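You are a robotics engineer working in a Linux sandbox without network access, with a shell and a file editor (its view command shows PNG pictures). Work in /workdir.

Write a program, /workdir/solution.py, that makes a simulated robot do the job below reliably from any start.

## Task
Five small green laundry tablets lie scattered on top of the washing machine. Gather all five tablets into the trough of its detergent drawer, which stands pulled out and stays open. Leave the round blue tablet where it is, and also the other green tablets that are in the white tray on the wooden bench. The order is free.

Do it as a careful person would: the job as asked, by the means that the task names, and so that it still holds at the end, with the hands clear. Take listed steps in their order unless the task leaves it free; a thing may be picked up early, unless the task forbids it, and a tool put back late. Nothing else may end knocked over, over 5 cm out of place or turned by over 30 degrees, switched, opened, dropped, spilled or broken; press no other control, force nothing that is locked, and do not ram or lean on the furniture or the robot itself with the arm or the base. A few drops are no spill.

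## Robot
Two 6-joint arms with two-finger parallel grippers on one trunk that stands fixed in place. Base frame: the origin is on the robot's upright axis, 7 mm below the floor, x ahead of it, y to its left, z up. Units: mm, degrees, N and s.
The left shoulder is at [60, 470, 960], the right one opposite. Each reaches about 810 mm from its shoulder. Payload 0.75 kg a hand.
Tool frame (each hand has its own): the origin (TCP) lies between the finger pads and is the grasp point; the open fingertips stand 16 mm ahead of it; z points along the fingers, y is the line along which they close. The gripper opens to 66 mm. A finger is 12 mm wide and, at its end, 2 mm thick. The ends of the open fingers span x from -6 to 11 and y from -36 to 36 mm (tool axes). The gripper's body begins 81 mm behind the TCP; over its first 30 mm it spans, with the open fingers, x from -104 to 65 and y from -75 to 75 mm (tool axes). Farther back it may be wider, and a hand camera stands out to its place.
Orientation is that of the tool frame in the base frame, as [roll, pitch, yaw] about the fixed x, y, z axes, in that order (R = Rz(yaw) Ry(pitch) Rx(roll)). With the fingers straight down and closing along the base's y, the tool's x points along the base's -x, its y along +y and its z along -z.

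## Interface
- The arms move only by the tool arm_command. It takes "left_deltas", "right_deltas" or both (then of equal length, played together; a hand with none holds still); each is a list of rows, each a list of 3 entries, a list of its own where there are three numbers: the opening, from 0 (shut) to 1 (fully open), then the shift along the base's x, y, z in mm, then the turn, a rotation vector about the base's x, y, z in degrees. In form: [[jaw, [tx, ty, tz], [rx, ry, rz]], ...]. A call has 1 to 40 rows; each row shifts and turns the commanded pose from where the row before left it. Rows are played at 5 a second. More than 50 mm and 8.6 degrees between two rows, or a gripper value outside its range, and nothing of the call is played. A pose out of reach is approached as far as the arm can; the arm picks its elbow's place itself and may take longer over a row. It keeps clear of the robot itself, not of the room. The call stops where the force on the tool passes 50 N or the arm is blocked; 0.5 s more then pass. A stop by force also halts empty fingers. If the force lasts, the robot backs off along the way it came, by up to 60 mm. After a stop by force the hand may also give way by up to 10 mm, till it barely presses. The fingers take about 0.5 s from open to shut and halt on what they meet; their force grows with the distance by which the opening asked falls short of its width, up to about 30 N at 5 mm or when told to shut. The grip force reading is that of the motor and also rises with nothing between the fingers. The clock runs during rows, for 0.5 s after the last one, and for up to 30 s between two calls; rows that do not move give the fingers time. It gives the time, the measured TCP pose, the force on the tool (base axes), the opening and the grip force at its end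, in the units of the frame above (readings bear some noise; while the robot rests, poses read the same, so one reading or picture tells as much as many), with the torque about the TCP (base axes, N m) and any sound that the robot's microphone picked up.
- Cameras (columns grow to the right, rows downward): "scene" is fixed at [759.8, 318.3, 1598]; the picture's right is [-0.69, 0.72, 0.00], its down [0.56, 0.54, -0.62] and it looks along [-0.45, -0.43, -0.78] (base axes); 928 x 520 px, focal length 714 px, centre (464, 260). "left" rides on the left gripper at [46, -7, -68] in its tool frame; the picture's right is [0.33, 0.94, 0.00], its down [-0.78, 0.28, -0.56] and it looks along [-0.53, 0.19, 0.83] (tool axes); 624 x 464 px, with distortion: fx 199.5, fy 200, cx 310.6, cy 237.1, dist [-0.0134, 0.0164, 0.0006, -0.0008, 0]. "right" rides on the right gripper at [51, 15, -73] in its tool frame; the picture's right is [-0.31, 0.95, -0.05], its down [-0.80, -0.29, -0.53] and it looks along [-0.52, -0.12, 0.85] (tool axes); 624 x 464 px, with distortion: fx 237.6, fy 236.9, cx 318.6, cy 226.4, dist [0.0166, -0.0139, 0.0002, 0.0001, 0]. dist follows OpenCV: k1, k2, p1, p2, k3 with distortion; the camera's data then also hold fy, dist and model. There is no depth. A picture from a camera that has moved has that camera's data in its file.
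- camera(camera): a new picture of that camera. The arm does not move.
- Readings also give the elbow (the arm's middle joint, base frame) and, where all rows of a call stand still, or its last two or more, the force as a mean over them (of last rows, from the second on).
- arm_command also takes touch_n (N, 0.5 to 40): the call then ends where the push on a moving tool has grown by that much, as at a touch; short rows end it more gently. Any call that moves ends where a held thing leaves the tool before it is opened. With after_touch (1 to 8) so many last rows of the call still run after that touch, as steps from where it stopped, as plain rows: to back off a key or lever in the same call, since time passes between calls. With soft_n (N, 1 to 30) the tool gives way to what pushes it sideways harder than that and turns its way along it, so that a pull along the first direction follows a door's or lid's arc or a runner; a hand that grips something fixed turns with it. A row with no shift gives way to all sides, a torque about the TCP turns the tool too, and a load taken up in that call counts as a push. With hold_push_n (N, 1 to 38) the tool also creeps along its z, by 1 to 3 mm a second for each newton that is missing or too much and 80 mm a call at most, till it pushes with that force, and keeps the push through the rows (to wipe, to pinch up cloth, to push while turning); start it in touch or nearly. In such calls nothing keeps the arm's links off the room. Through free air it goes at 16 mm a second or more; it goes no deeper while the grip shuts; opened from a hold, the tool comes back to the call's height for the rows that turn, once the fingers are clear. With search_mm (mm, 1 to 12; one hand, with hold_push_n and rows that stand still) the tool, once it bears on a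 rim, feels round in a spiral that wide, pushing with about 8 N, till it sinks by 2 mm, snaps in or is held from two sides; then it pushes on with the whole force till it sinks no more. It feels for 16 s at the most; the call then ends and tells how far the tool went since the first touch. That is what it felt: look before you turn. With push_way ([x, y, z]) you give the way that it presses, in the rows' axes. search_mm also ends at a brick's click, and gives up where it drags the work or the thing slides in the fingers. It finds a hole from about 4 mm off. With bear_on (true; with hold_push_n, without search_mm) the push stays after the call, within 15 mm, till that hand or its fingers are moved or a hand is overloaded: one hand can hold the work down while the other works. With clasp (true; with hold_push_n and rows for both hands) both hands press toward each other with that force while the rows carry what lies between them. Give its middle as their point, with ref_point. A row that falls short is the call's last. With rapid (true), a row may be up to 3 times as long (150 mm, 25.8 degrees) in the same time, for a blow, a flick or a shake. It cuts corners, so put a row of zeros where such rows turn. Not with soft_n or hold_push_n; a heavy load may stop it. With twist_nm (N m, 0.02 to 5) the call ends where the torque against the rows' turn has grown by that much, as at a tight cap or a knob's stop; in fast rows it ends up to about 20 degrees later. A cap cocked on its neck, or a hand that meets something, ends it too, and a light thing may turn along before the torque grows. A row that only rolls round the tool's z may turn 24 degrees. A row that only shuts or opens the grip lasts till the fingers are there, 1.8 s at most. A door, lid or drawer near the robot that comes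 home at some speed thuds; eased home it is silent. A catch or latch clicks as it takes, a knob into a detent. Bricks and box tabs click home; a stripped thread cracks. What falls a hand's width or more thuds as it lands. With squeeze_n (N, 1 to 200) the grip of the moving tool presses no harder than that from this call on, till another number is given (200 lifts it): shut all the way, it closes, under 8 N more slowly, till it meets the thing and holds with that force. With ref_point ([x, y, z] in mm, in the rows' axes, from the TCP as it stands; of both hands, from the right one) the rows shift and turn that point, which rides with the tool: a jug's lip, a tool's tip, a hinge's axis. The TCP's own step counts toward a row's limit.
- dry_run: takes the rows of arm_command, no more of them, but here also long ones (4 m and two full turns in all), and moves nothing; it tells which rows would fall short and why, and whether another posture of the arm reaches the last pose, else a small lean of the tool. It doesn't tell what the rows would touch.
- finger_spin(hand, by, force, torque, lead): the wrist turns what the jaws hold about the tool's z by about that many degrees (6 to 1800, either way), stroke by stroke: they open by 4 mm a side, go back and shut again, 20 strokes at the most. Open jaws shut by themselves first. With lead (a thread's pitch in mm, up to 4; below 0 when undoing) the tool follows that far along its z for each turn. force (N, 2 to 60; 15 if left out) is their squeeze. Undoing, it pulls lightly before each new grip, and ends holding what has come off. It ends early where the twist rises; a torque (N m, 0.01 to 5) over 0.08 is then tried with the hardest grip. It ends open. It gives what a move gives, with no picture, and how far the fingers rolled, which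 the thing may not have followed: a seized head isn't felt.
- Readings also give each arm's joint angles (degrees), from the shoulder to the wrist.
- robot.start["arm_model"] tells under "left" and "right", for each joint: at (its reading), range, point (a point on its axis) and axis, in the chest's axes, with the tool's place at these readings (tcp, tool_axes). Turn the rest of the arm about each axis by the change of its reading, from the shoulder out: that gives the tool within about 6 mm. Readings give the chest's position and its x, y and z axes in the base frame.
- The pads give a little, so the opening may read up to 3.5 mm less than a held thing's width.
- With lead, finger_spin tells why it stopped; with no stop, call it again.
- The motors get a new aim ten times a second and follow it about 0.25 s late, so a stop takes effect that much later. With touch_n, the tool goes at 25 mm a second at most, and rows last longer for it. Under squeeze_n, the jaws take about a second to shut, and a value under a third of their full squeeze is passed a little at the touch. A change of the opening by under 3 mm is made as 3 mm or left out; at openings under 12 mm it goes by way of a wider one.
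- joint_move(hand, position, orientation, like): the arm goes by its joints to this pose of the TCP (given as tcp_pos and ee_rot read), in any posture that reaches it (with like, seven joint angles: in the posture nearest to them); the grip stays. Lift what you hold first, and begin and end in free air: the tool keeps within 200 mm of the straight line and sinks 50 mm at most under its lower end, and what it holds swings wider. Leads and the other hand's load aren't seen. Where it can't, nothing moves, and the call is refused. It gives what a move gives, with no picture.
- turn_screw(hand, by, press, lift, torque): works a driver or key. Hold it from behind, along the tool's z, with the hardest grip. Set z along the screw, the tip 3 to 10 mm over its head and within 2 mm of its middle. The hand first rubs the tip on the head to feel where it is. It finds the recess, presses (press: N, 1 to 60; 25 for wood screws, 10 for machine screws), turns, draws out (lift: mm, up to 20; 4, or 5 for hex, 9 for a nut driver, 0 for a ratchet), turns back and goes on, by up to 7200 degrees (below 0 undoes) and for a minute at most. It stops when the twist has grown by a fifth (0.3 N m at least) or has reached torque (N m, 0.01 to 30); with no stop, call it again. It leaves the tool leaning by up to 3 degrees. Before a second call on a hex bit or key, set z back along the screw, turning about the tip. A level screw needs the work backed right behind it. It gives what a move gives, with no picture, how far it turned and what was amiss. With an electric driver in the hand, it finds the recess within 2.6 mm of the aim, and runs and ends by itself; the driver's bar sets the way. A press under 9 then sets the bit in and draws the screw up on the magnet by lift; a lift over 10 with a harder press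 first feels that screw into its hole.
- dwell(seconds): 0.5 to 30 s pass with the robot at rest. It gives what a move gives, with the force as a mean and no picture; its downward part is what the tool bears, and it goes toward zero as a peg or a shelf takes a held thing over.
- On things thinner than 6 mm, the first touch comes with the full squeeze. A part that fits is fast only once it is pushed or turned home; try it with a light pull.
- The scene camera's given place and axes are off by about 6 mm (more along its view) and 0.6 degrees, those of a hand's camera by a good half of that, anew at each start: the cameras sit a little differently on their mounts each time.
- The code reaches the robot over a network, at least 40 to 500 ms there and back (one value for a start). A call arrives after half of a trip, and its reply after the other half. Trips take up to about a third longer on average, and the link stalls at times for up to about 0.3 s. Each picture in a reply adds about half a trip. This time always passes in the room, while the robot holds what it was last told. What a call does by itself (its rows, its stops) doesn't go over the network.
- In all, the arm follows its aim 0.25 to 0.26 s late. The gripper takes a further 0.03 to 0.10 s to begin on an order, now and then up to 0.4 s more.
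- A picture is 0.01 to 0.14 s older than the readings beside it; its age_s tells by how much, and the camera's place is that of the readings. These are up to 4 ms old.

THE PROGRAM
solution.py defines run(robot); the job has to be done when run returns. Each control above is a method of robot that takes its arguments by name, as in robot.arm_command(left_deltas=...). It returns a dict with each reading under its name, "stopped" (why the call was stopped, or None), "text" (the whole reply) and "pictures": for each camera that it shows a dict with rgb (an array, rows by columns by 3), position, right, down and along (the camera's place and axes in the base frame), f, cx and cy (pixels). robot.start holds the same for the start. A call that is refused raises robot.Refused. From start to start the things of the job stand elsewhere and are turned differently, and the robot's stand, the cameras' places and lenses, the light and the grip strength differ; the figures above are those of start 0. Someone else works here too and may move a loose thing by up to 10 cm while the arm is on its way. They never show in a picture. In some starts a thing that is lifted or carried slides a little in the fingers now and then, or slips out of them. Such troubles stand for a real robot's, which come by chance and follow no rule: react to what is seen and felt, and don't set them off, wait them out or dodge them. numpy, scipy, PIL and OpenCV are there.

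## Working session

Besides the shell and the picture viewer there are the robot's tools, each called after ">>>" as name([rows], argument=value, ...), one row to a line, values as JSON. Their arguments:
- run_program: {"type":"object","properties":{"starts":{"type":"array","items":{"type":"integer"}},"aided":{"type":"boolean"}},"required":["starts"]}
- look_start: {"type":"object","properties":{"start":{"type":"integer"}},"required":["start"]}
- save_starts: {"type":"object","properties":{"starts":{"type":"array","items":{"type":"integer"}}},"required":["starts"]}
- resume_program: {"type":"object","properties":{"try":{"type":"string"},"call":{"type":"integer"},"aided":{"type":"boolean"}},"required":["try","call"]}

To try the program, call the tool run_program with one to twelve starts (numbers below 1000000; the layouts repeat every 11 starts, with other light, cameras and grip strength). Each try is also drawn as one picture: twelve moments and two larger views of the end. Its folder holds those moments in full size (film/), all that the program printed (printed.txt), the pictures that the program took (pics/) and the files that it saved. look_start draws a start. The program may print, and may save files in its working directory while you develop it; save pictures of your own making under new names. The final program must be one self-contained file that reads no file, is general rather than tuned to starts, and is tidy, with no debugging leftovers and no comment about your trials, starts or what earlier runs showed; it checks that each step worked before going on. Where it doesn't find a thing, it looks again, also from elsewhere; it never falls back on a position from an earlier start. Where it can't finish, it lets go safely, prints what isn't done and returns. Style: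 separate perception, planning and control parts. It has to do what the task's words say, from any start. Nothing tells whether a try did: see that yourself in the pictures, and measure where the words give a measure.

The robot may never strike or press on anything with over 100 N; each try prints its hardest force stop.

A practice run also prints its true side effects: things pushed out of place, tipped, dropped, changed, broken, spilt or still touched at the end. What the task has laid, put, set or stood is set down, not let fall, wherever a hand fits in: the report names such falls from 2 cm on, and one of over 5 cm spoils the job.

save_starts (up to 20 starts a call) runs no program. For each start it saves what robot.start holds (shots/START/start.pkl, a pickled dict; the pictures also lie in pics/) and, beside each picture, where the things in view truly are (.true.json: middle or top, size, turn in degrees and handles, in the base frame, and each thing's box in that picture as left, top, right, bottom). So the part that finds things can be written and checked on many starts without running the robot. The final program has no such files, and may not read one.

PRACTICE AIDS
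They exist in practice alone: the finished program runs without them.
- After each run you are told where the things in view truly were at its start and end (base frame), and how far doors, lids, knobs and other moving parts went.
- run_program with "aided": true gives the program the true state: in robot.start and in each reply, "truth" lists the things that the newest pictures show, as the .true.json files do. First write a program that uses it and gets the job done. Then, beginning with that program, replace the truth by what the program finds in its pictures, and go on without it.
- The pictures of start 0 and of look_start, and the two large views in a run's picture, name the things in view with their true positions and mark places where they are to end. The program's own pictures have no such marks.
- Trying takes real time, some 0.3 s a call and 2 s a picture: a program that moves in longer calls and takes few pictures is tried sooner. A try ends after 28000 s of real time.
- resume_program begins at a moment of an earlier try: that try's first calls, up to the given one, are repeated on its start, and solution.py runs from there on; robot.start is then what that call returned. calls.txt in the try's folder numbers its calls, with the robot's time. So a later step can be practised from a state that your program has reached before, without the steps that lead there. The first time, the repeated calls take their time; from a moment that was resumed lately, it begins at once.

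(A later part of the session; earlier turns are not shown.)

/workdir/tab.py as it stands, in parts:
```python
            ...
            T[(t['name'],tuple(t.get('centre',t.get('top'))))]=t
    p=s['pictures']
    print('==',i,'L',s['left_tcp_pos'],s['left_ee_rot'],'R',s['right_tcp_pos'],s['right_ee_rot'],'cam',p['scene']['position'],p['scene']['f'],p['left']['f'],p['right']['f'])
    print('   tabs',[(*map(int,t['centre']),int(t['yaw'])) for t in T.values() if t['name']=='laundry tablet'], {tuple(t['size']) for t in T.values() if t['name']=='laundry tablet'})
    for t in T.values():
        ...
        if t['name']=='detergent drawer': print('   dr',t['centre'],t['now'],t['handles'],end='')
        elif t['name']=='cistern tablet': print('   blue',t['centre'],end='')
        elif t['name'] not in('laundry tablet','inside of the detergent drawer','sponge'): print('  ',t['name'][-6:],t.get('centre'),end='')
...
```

View /tmp/p.png

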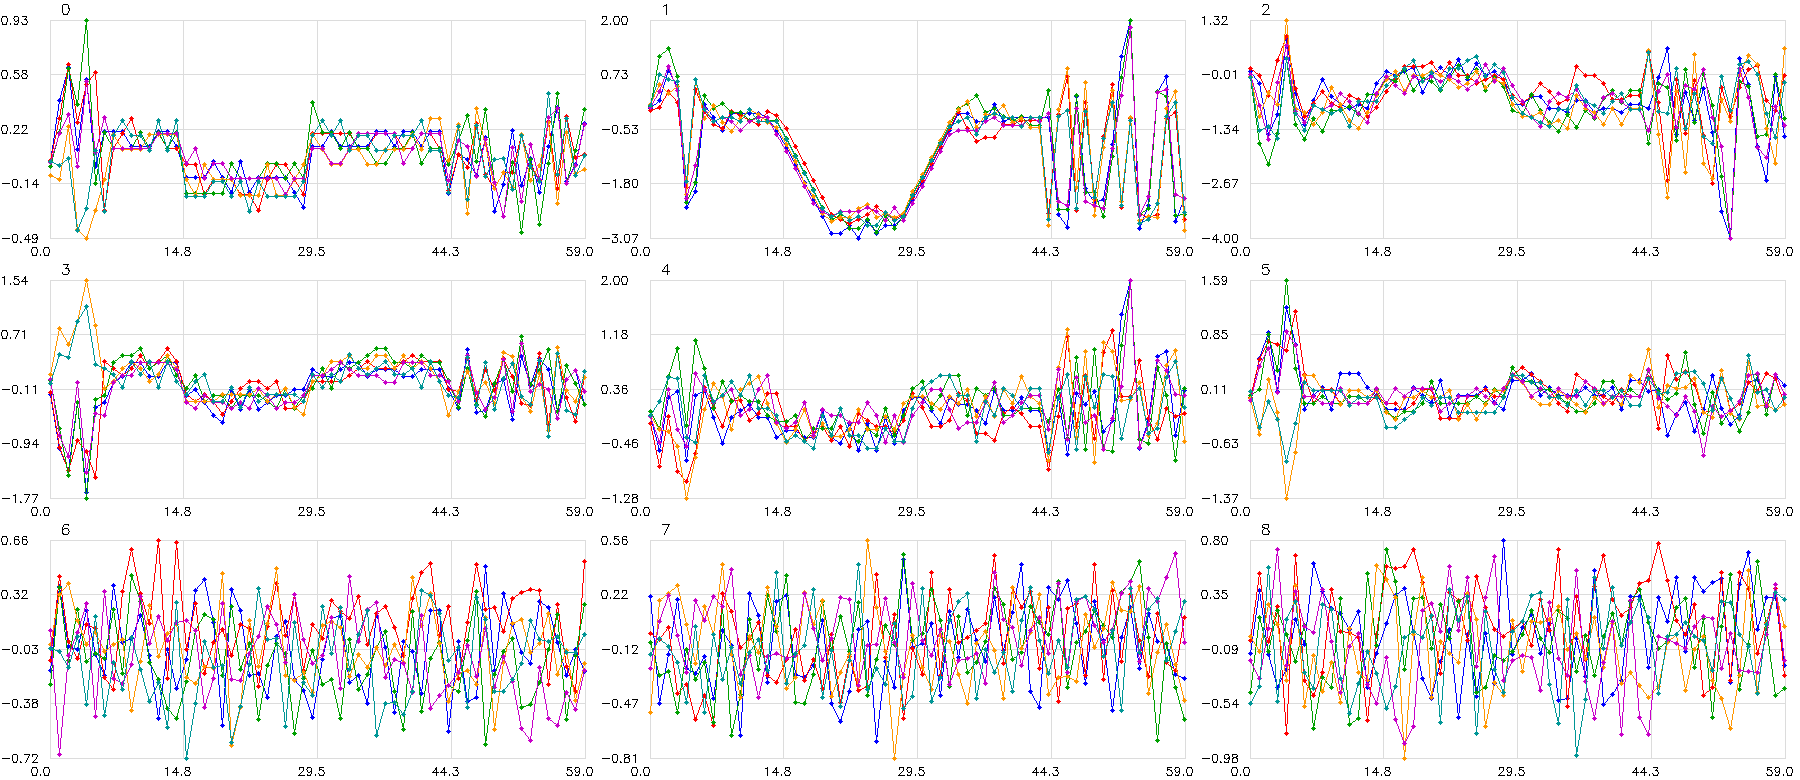

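```bash
cd /workdir/dev; cat > tr.py <<'E'
import json,pickle,numpy as np,cv2
def things(i):
    T={}
    import os
    for k in (i%11,i%11+11,i%11+22,i%11+33):
      for c in ['scene','left','right']:
        f=f'/workdir/shots/{k}/pics/000_{c}.true.json'
        if not os.path.exists(f): continue
        for t in json.load(open(f))['things']:
            p=np.array(t.get('centre',t.get('top',[0,0,0])))
            L=T.setdefault(t['name'],[])
            if all(np.linalg.norm(p-np.array(o.get('centre',o.get('top',[0,0,0]))))>5 for o in L): L.append(t)
    return T
def frame(i):
    "goal when shut (z = top), yaw, opening"
    T=things(i); g=np.array(T['inside of the detergent drawer'][0]['top']); d=T['detergent drawer'][0]; o=d['now']
    yaw=T['inside of the detergent drawer'][0]['yaw']+90
    u=np.array([np.cos(np.radians(yaw)),np.sin(np.radians(yaw)),0])
    return g+u*o+[0,0,98.7],yaw,o
def tabs(i): return [t for t in things(i)['laundry tablet'] if t['centre'][2]<frame(i)[0][2]+25]
def shot(i): return pickle.load(open(f'/workdir/shots/{i}/start.pkl','rb'))
def proj(p,X):
    R=np.array([p['right'],p['down'],p['along']]); c=(X-p['position'])@R.T; x=c[...,0]/c[...,2]; y=c[...,1]/c[...,2]
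    k=p.get('dist',np.zeros(5)); r=x*x+y*y; g=1+k[0]*r+k[1]*r*r
    return np.stack([(x*g+2*k[2]*x*y+k[3]*(r+2*x*x))*p['f']+p['cx'],(y*g+k[2]*(r+2*y*y)+2*k[3]*x*y)*p.get('fy',p['f'])+p['cy']],-1)
def Rz(a):
    a=np.radians(a);return np.array([[np.cos(a),-np.sin(a),0],[np.sin(a),np.cos(a),0],[0,0,1]])
E
python3 - <<'E'
from tr import *
np.set_printoptions(precision=0,suppress=True,linewidth=200)
for i in range(11):
    O,yaw,o=frame(i);T=things(i);R=Rz(yaw)
    f=lambda n,k='centre':[R.T@(np.array(t[k])-O) for t in T.get(n,[])]
    print(i,O,yaw,o,'dial',*f('washing machine programme dial','pivot'),'btn',*f('washing machine start button'),'tray',*f('pod tray'),'blue',*f('cistern tablet'))
    print('    ',*[x[:2] for x in f('laundry tablet') if x[2]<25])
log=pickle.load(open('../runs/002_start0/log.pkl','rb'))
ims=[cv2.resize(log[2*k]['pictures']['left']['rgb'][0:310,y:y+310,::-1],None,fx=3,fy=3,interpolation=cv2.INTER_CUBIC) for k,y in((1,170),(5,130),(4,190),(7,170))]
for im in ims:
    for t in range(0,930,150): cv2.putText(im,str(t),(t,12),0,.45,(0,0,255));cv2.putText(im,str(t),(0,t),0,.45,(0,0,255))
cv2.imwrite('/tmp/p.png',np.vstack([np.hstack(ims[:2]),np.hstack(ims[2:])]))
E
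```

```text
0 [496. 125. 869.] 7.0 178.1 dial [-109. -183.  -59.] btn [-113. -457.  -72.] tray blue [108. -95.   9.]
     [-5. 47.] [ 51. -56.] [  27. -147.] [ -24. -287.] [ 121. -247.]
1 [523.  77. 869.] -5.0 195.7 dial [-108. -182.  -60.] btn [-113. -456.  -73.] tray blue [108.  15.   8.]
     [-44.  69.] [  8. -25.] [ -18. -138.] [   7. -274.] [ 109. -201.]
2 [480. 120. 863.] 1.0 133.9 dial [-109. -181.  -60.] btn [-114. -455.  -73.] tray [ -37. -651.   55.] blue [151. -36.   8.] [ 113. -561.   46.]
     [ 2. 24.] [  88. -196.] [ 159. -196.] [  41. -141.] [ 149. -262.]
3 [543. 151. 860.] 2.0 194.0 dial [-105. -181.  -60.] btn [-106. -455.  -73.] tray [ -27. -649.   55.] blue [ 44. -32.   8.]
     [ -9. -58.] [  -8. -118.] [  14. -176.] [  34. -311.] [-20.  10.]
4 [528. 153. 868.] -2.0 187.0 dial [-110. -182.  -60.] btn [-114. -457.  -73.] tray [ -37. -651.   55.] blue [ 107. -117.    8.] [ 114. -562.   46.]
     [ 40. -87.] [  89. -209.] [  91. -323.] [  90. -269.] [ -23. -232.]
5 [509. 128. 869.] 0.0 159.3 dial [-108. -183.  -60.] btn [-112. -457.  -73.] tray [ -36. -651.   55.] blue [ 107. -171.    8.]
     [59. 14.] [  44. -180.] [  -4. -248.] [ -46. -338.] [  86. -310.]
6 [ 524. -387.  854.] -38.0 195.1 dial [-108. -183.  -59.] btn tray blue [108. -96.   9.]
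     [105.  39.] [  6. -72.] [  41. -248.] [  37. -328.] [ 123. -221.]
7 [479. -34. 871.] 4.0 160.5 dial [-109. -182.  -60.] btn [-113. -456.  -73.] tray [ -37. -651.   55.] blue [ 107. -101.    8.] [ 114. -562.   46.]
     [44. 70.] [ 73. -27.] [  69. -253.] [  92. -325.] [ 147. -220.]
8 [511. 129. 862.] 6.0 171.5 dial [-107. -182.  -60.] btn [-108. -455.  -73.] tray blue [108. -84.   8.]
     [-51. -20.] [ 47. -50.] [  52. -329.] [ 102. -229.] [ 113. -311.]Traceback (most recent call last):
  File "<stdin>", line 4, in <module>
  File "/workdir/dev/tr.py", line 16, in frame
    T=things(i); g=np.array(T['inside of the detergent drawer'][0]['top']); d=T['detergent drawer'][0]; o=d['now']
                                                                              ~^^^^^^^^^^^^^^^^^^^^
KeyError: 'detergent drawer'
```

View /tmp/p.png

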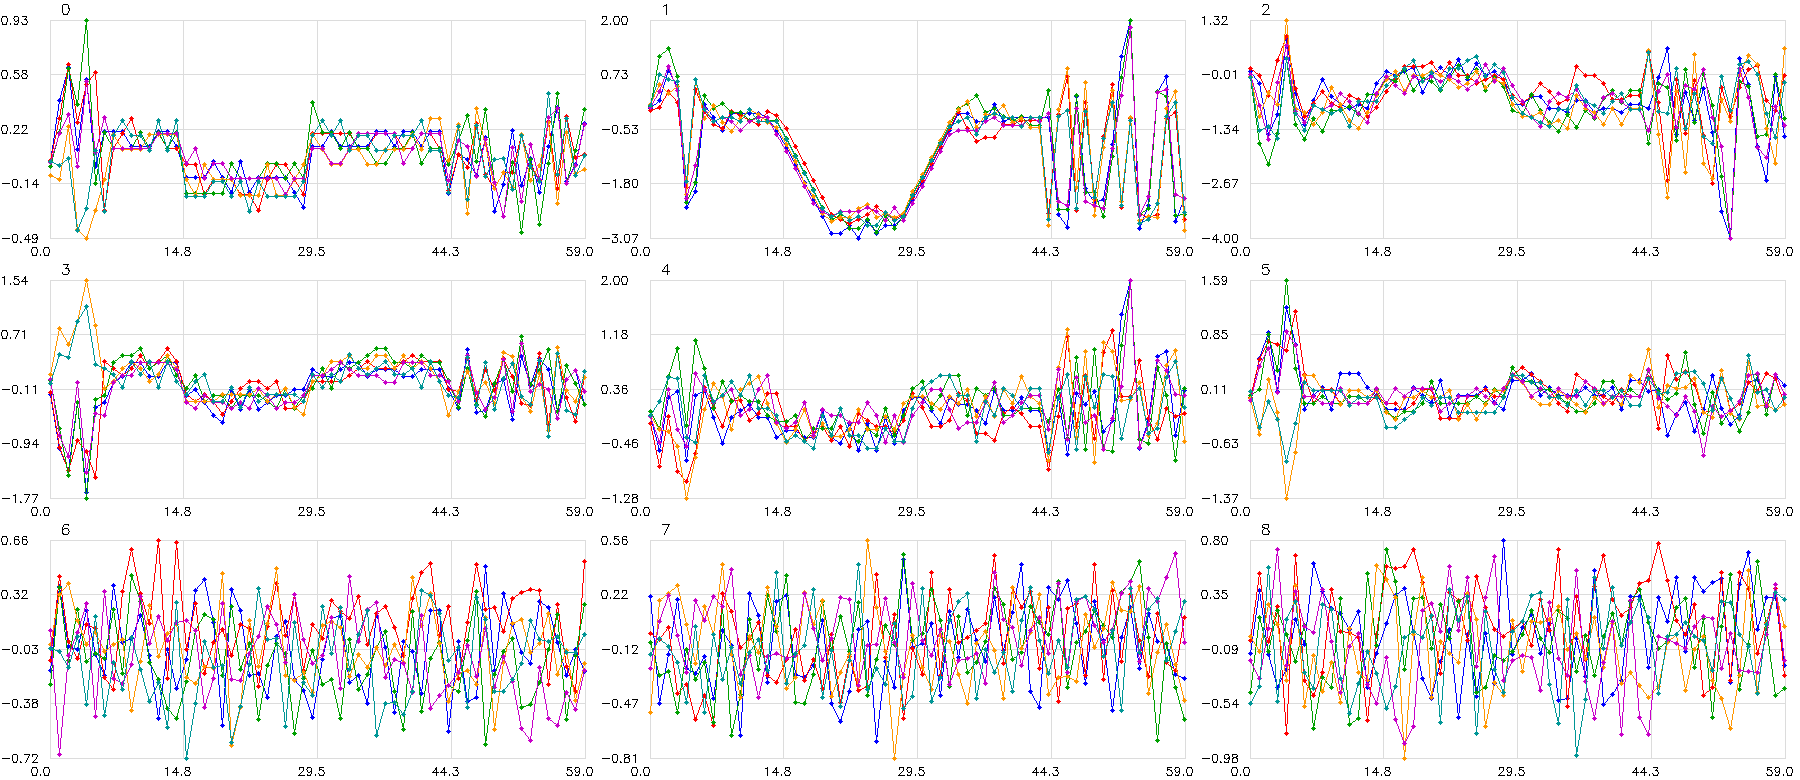

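>>> save_starts(starts=[20,21,22,23,24,25,26,27,28,29,30,31,32,33,34,35,36,37,38,39])

```text
shots/20: start.pkl, pics/000_scene.true.json, pics/000_right.true.json, pics/000_left.true.json
shots/21: start.pkl, pics/000_scene.true.json, pics/000_right.true.json, pics/000_left.true.json
shots/22: start.pkl, pics/000_scene.true.json, pics/000_right.true.json, pics/000_left.true.json
shots/23: start.pkl, pics/000_scene.true.json, pics/000_right.true.json, pics/000_left.true.json
shots/24: start.pkl, pics/000_scene.true.json, pics/000_right.true.json, pics/000_left.true.json
shots/25: start.pkl, pics/000_scene.true.json, pics/000_right.true.json, pics/000_left.true.json
shots/26: start.pkl, pics/000_scene.true.json, pics/000_right.true.json, pics/000_left.true.json
shots/27: start.pkl, pics/000_scene.true.json, pics/000_right.true.json, pics/000_left.true.json
shots/28: start.pkl, pics/000_scene.true.json, pics/000_right.true.json, pics/000_left.true.json
shots/29: start.pkl, pics/000_scene.true.json, pics/000_right.true.json, pics/000_left.true.json
shots/30: start.pkl, pics/000_scene.true.json, pics/000_right.true.json, pics/000_left.true.json
shots/31: start.pkl, pics/000_scene.true.json, pics/000_right.true.json, pics/000_left.true.json
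shots/32: start.pkl, pics/000_scene.true.json, pics/000_right.true.json, pics/000_left.true.json
shots/33: start.pkl, pics/000_scene.true.json, pics/000_right.true.json, pics/000_left.true.json
shots/34: start.pkl, pics/000_scene.true.json, pics/000_right.true.json, pics/000_left.true.json
shots/35: start.pkl, pics/000_scene.true.json, pics/000_right.true.json, pics/000_left.true.json
shots/36: start.pkl, pics/000_scene.true.json, pics/000_right.true.json, pics/000_left.true.json
shots/37: start.pkl, pics/000_scene.true.json, pics/000_right.true.json, pics/000_left.true.json
shots/38: start.pkl, pics/000_scene.true.json, pics/000_right.true.json, pics/000_left.true.json
shots/39: start.pkl, pics/000_scene.true.json, pics/000_right.true.json, pics/000_left.true.json
```

>>> save_starts(starts=[40,41,42,43,44,45,46,47,48,49,50,51,52,53,54,55,56,57,58,59])

```text
shots/40: start.pkl, pics/000_scene.true.json, pics/000_right.true.json, pics/000_left.true.json
shots/41: start.pkl, pics/000_scene.true.json, pics/000_right.true.json, pics/000_left.true.json
shots/42: start.pkl, pics/000_scene.true.json, pics/000_right.true.json, pics/000_left.true.json
shots/43: start.pkl, pics/000_scene.true.json, pics/000_right.true.json, pics/000_left.true.json
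shots/44: start.pkl, pics/000_scene.true.json, pics/000_right.true.json, pics/000_left.true.json
shots/45: start.pkl, pics/000_scene.true.json, pics/000_right.true.json, pics/000_left.true.json
shots/46: start.pkl, pics/000_scene.true.json, pics/000_right.true.json, pics/000_left.true.json
shots/47: start.pkl, pics/000_scene.true.json, pics/000_right.true.json, pics/000_left.true.json
shots/48: start.pkl, pics/000_scene.true.json, pics/000_right.true.json, pics/000_left.true.json
shots/49: start.pkl, pics/000_scene.true.json, pics/000_right.true.json, pics/000_left.true.json
shots/50: start.pkl, pics/000_scene.true.json, pics/000_right.true.json, pics/000_left.true.json
shots/51: start.pkl, pics/000_scene.true.json, pics/000_right.true.json, pics/000_left.true.json
shots/52: start.pkl, pics/000_scene.true.json, pics/000_right.true.json, pics/000_left.true.json
shots/53: start.pkl, pics/000_scene.true.json, pics/000_right.true.json, pics/000_left.true.json
shots/54: start.pkl, pics/000_scene.true.json, pics/000_right.true.json, pics/000_left.true.json
shots/55: start.pkl, pics/000_scene.true.json, pics/000_right.true.json, pics/000_left.true.json
shots/56: start.pkl, pics/000_scene.true.json, pics/000_right.true.json, pics/000_left.true.json
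shots/57: start.pkl, pics/000_scene.true.json, pics/000_right.true.json, pics/000_left.true.json
shots/58: start.pkl, pics/000_scene.true.json, pics/000_right.true.json, pics/000_left.true.json
shots/59: start.pkl, pics/000_scene.true.json, pics/000_right.true.json, pics/000_left.true.json
```

```bash
cd /workdir/dev; python3 - <<'E'
from tr import *
np.set_printoptions(precision=0,suppress=True,linewidth=200)
for i in (9,10):
    O,yaw,o=frame(i);T=things(i);R=Rz(yaw)
    f=lambda n,k='centre':[R.T@(np.array(t[k])-O) for t in T.get(n,[])]
    print(i,O,yaw,o,*[x[:2] for x in f('laundry tablet') if x[2]<25])
log=pickle.load(open('../runs/002_start0/log.pkl','rb'))
ims=[cv2.resize(log[2*k]['pictures']['left']['rgb'][0:310,y:y+310,::-1],None,fx=3,fy=3,interpolation=cv2.INTER_CUBIC) for k,y in((1,170),(5,130),(4,190),(7,170))]
for im in ims:
    for t in range(0,930,150): cv2.putText(im,str(t),(t,12),0,.45,(0,0,255));cv2.putText(im,str(t),(0,t),0,.45,(0,0,255))
cv2.imwrite('/tmp/p.png',np.vstack([np.hstack(ims[:2]),np.hstack(ims[2:])]))
E
```

```text
9 [504.  50. 866.] -1.0 173.4 [83. -2.] [-28. -21.] [  -7. -254.] [ 100. -302.] [ 199. -170.]
10 [515. 215. 863.] 5.0 182.1 [ -18. -166.] [ 48. -12.] [ -34. -310.] [  48. -302.] [  93. -181.]
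```

View /tmp/p.png

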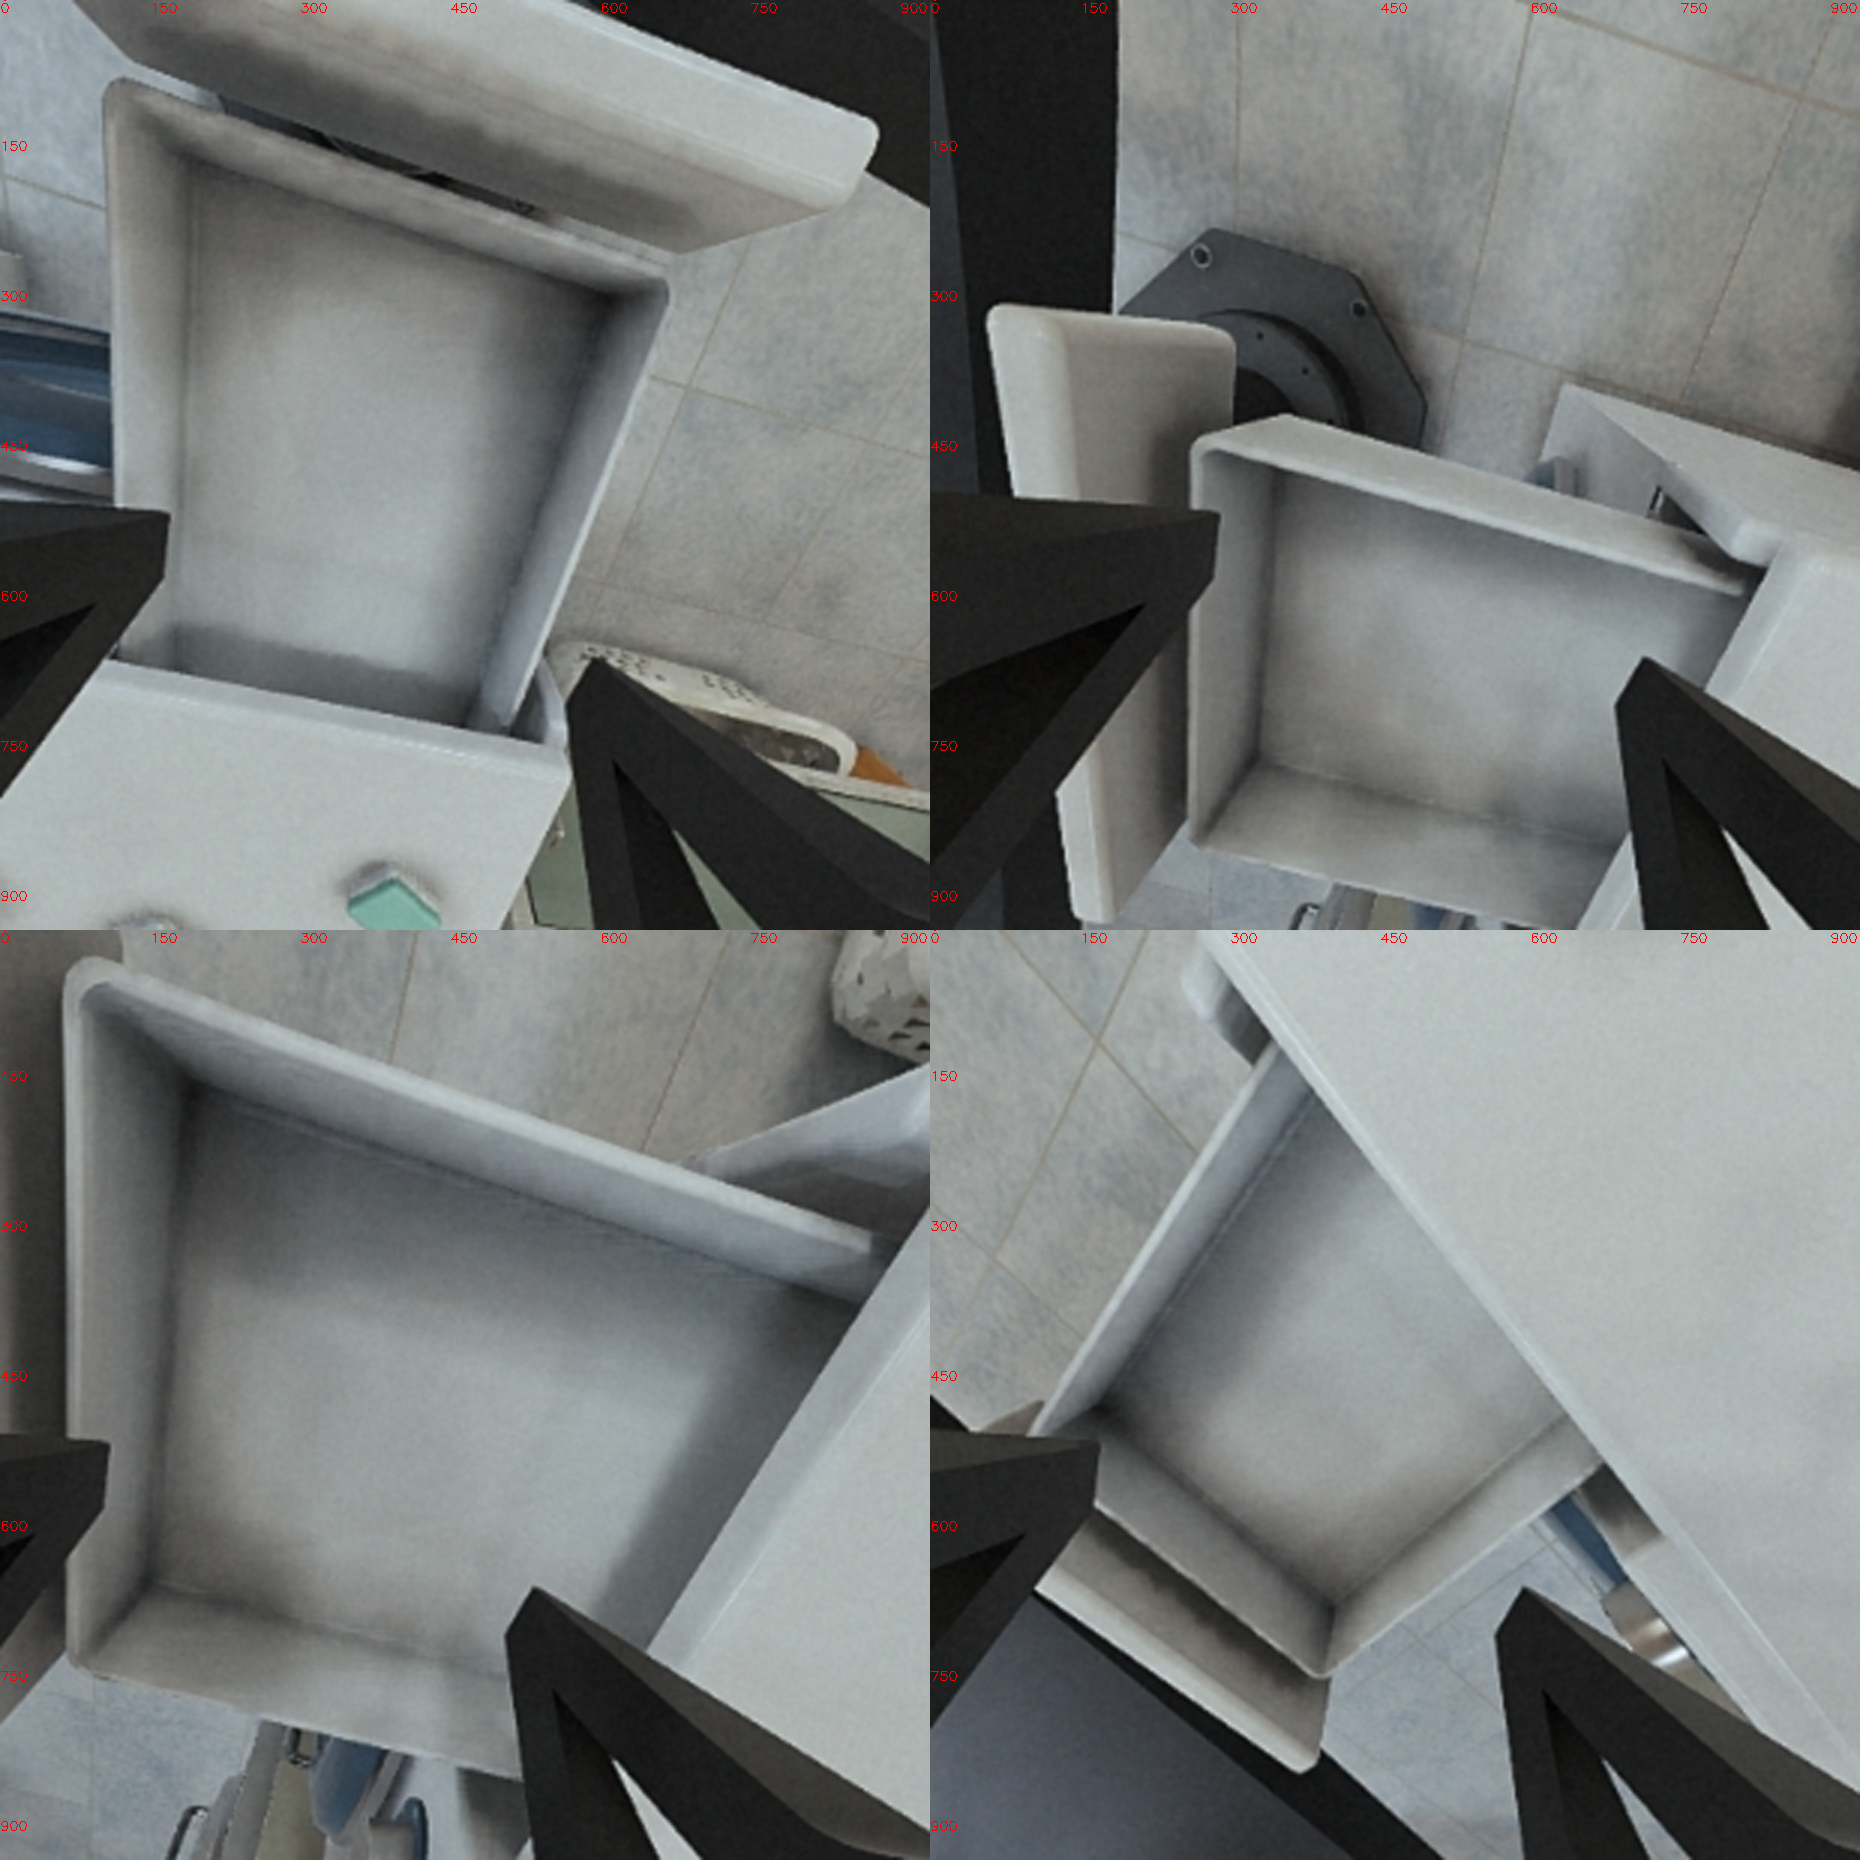

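```bash
cd /workdir/dev; cat > mk_frames.py <<'E'
from tr import *
from scipy.optimize import least_squares
from scipy.spatial.transform import Rotation as Ro
import itertools
np.set_printoptions(precision=1,suppress=True,linewidth=200)
obs=[]
for i in range(11):
    T=things(i);O,yaw,o=frame(i)
    obs.append((i,0,np.array(T['inside of the detergent drawer'][0]['top']),o))
    for k,(n,key) in enumerate([('washing machine programme dial','pivot'),('washing machine start button','centre'),('pod tray','centre'),('detergent drawer','centre')]):
        if n in T: obs.append((i,k+1,np.array(T[n][0][key]),o if k==3 else 0))
x0=np.r_[np.ravel([[*frame(i)[0],frame(i)[1]] for i in range(11)]),[-108,-182,-60,-113,-456,-73,-37,-651,55,-4,0,-70]]
def res(x):
    F=x[:44].reshape(11,4);P=np.vstack([[0,0,-98.7],x[44:].reshape(4,3)])
    return np.r_[np.ravel([F[i,:3]+Rz(F[i,3])@(P[k]-[o,0,0])-p for i,k,p,o in obs]),F[:,3]-x0[3:44:4]]
r=least_squares(res,x0);F=r.x[:44].reshape(11,4);print(r.x[44:],abs(r.fun).max())
FR={i:(F[i,:3],F[i,3],frame(i)[2]) for i in range(11)}
C=np.array(list(itertools.product([-.5,.5],repeat=3)))
cams={}
def moved(p,x):
    R=Ro.from_rotvec(x[3:],degrees=True).as_matrix();q=dict(p);q['position']=p['position']+x[:3]
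    for k in('right','down','along'): q[k]=R@p[k]
    return q
E=[]
for s in range(60):
    p=shot(s)['pictures']['scene'];T=json.load(open(f'/workdir/shots/{s}/pics/000_scene.true.json'))['things']
    T=[t for t in T if t['name']=='laundry tablet' and 0<t['box'][0] and t['box'][3]<519 and t['box'][1]>0]
    def res(x):
        q=moved(p,x);e=[]
        for t in T:
            u=proj(q,(C*t['size'])@Rz(t['yaw']).T+t['centre']);b=np.array(t['box']);e+=list((u.min(0)+u.max(0))/2-(b[:2]+b[2:])/2)
        return np.r_[np.array(e)/.5,x[:3]/6,x[3:]/.5]
    r=least_squares(res,np.zeros(6),loss='soft_l1');cams[s]=moved(p,r.x);E.append(np.r_[r.x,abs(r.fun[:-6]).max()/2,abs(res(np.zeros(6))).max()/2])
print(np.std(E,0),np.mean(E,0),np.max(E,0))
pickle.dump((FR,cams),open('frames.pkl','wb'))
E
python3 mk_frames.py
cat > sweep.py <<'E'
from tr import *
FR,cams=pickle.load(open('frames.pkl','rb'))
def section(views,axis,span,A,B,drawer):
    acc=np.zeros((len(B),len(A)));cnt=acc+1e-9
    for p,(O,yaw,o) in views:
        g=np.log(cv2.GaussianBlur(p['rgb'].astype(np.float32).mean(2),(0,0),.7)+20);gx=cv2.Sobel(g,-1,1,0)/8;gy=cv2.Sobel(g,-1,0,1)/8
        s=np.zeros_like(acc);n=s+1e-9
        for t in np.linspace(*span,16):
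            a,b=np.meshgrid(A,B);X=[a,b];X.insert(axis,a*0+t);X=np.stack(X,-1)-[o*drawer,0,0]
            u=proj(p,X@Rz(yaw).T+O);d=proj(p,(X+np.eye(3)[axis])@Rz(yaw).T+O)-u;d/=np.linalg.norm(d,axis=-1)[...,None]
            u=(u-.5).astype(np.float32);ok=(u[...,0]>2)&(u[...,1]>2)&(u[...,0]<g.shape[1]-3)&(u[...,1]<g.shape[0]-3)
            s+=np.clip(cv2.remap(gx,u,None,1)*d[...,1]-cv2.remap(gy,u,None,1)*d[...,0],-.06,.06)*ok;n+=ok
        acc+=abs(s);cnt+=n
    im=acc/cnt;im=cv2.applyColorMap((im/im.max()*255).astype(np.uint8),cv2.COLORMAP_INFERNO);im=cv2.resize(im,None,fx=3,fy=3)
    for k,a in enumerate(A):
        if a%20==0: cv2.putText(im,str(a),(3*k,10),0,.35,(255,)*3);im[::6,3*k+1]=200
    for k,b in enumerate(B):
        if b%20==0: cv2.putText(im,str(b),(0,3*k),0,.35,(255,)*3);im[3*k+1,::6]=200
    return im
def sheet(V):
    B=np.arange(20,-140,-1)
    ims=[section(V,0,(-50,30),np.arange(-130,130),B,1),section(V,1,(-50,50),np.arange(-200,60),B,1),section(V,0,(-50,200),np.arange(-30,230),B,0),section(V,1,(-420,-120),np.arange(-200,60),B,0),section(V,0,(-50,200),np.arange(-630,-370),B,0),section(V,1,(-50,50),np.arange(-200,60),B,0),section(V,1,(-300,50),np.arange(400,660),B,0),section(V,2,(-95,-55),np.arange(-130,130),B,1)]
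    ims[-1]=section(V,0,(-103,-90),np.arange(-130,130),B,1)
    cv2.imwrite('/tmp/p.png',np.vstack([np.hstack(ims[i:i+2]) for i in(0,2,4,6)]))
if __name__=='__main__': sheet([(cams[s],FR[s%11]) for s in cams])
E
python3 sweep.py
```

```text
[-107.6 -182.1  -59.3 -110.4 -456.2  -72.5  -33.  -650.4   55.4   -4.2    0.5  -70.4] 0.628246753246799Traceback (most recent call last):
  File "/workdir/dev/mk_frames.py", line 27, in <module>
    T=[t for t in T if t['name']=='laundry tablet' and 0<t['box'][0] and t['box'][3]<519 and t['box'][1]>0]
                                                         ~^^^^^^^
KeyError: 'box'
Traceback (most recent call last):
  File "/workdir/dev/sweep.py", line 2, in <module>
    FR,cams=pickle.load(open('frames.pkl','rb'))
                        ~~~~^^^^^^^^^^^^^^^^^^^
FileNotFoundError: [Errno 2] No such file or directory: 'frames.pkl'
```

View /tmp/p.png

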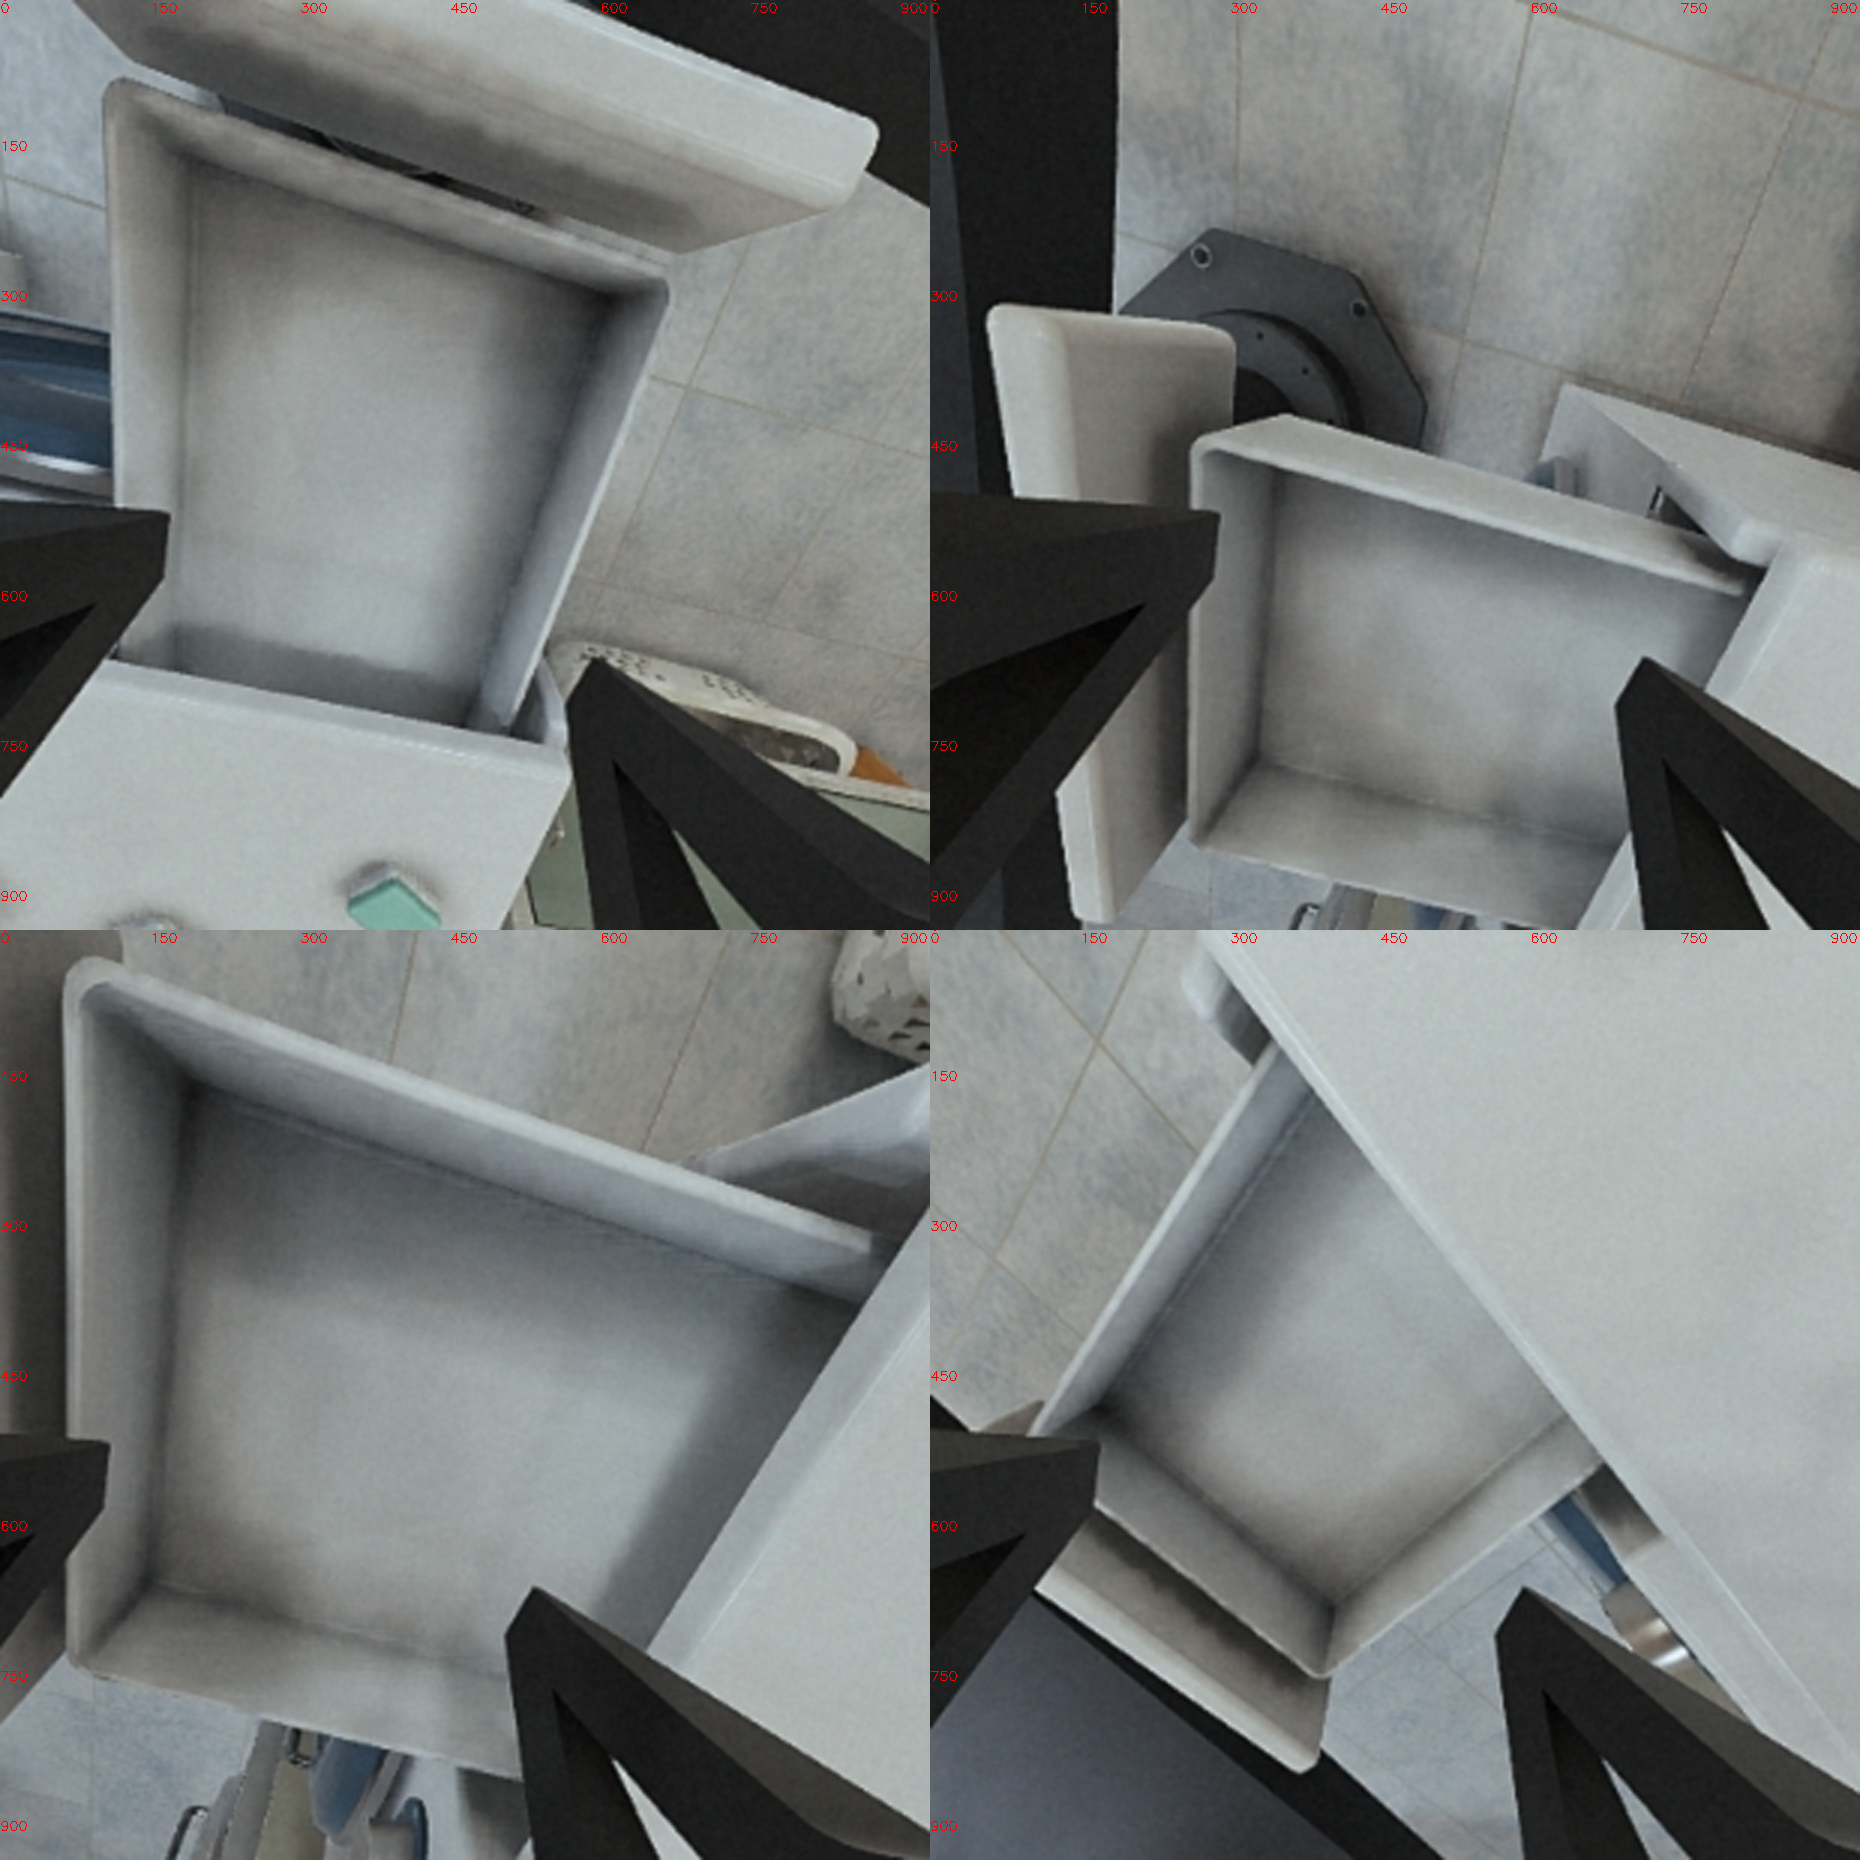

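```bash
cd /workdir/dev; sed -i "s/=='laundry tablet' and 0</=='laundry tablet' and 'box' in t and 0</" mk_frames.py; python3 mk_frames.py && python3 sweep.py && echo ok
```

```text
[-107.6 -182.1  -59.3 -110.4 -456.2  -72.5  -33.  -650.4   55.4   -4.2    0.5  -70.4] 0.628246753246799
[4.  4.2 4.8 0.3 0.3 0.3 1.  3.2] [ 0.2 -2.5  0.7  0.  -0.1 -0.   1.1  6.5] [14.1  6.  16.   0.8  0.7  0.6  3.4 18. ]
ok
```

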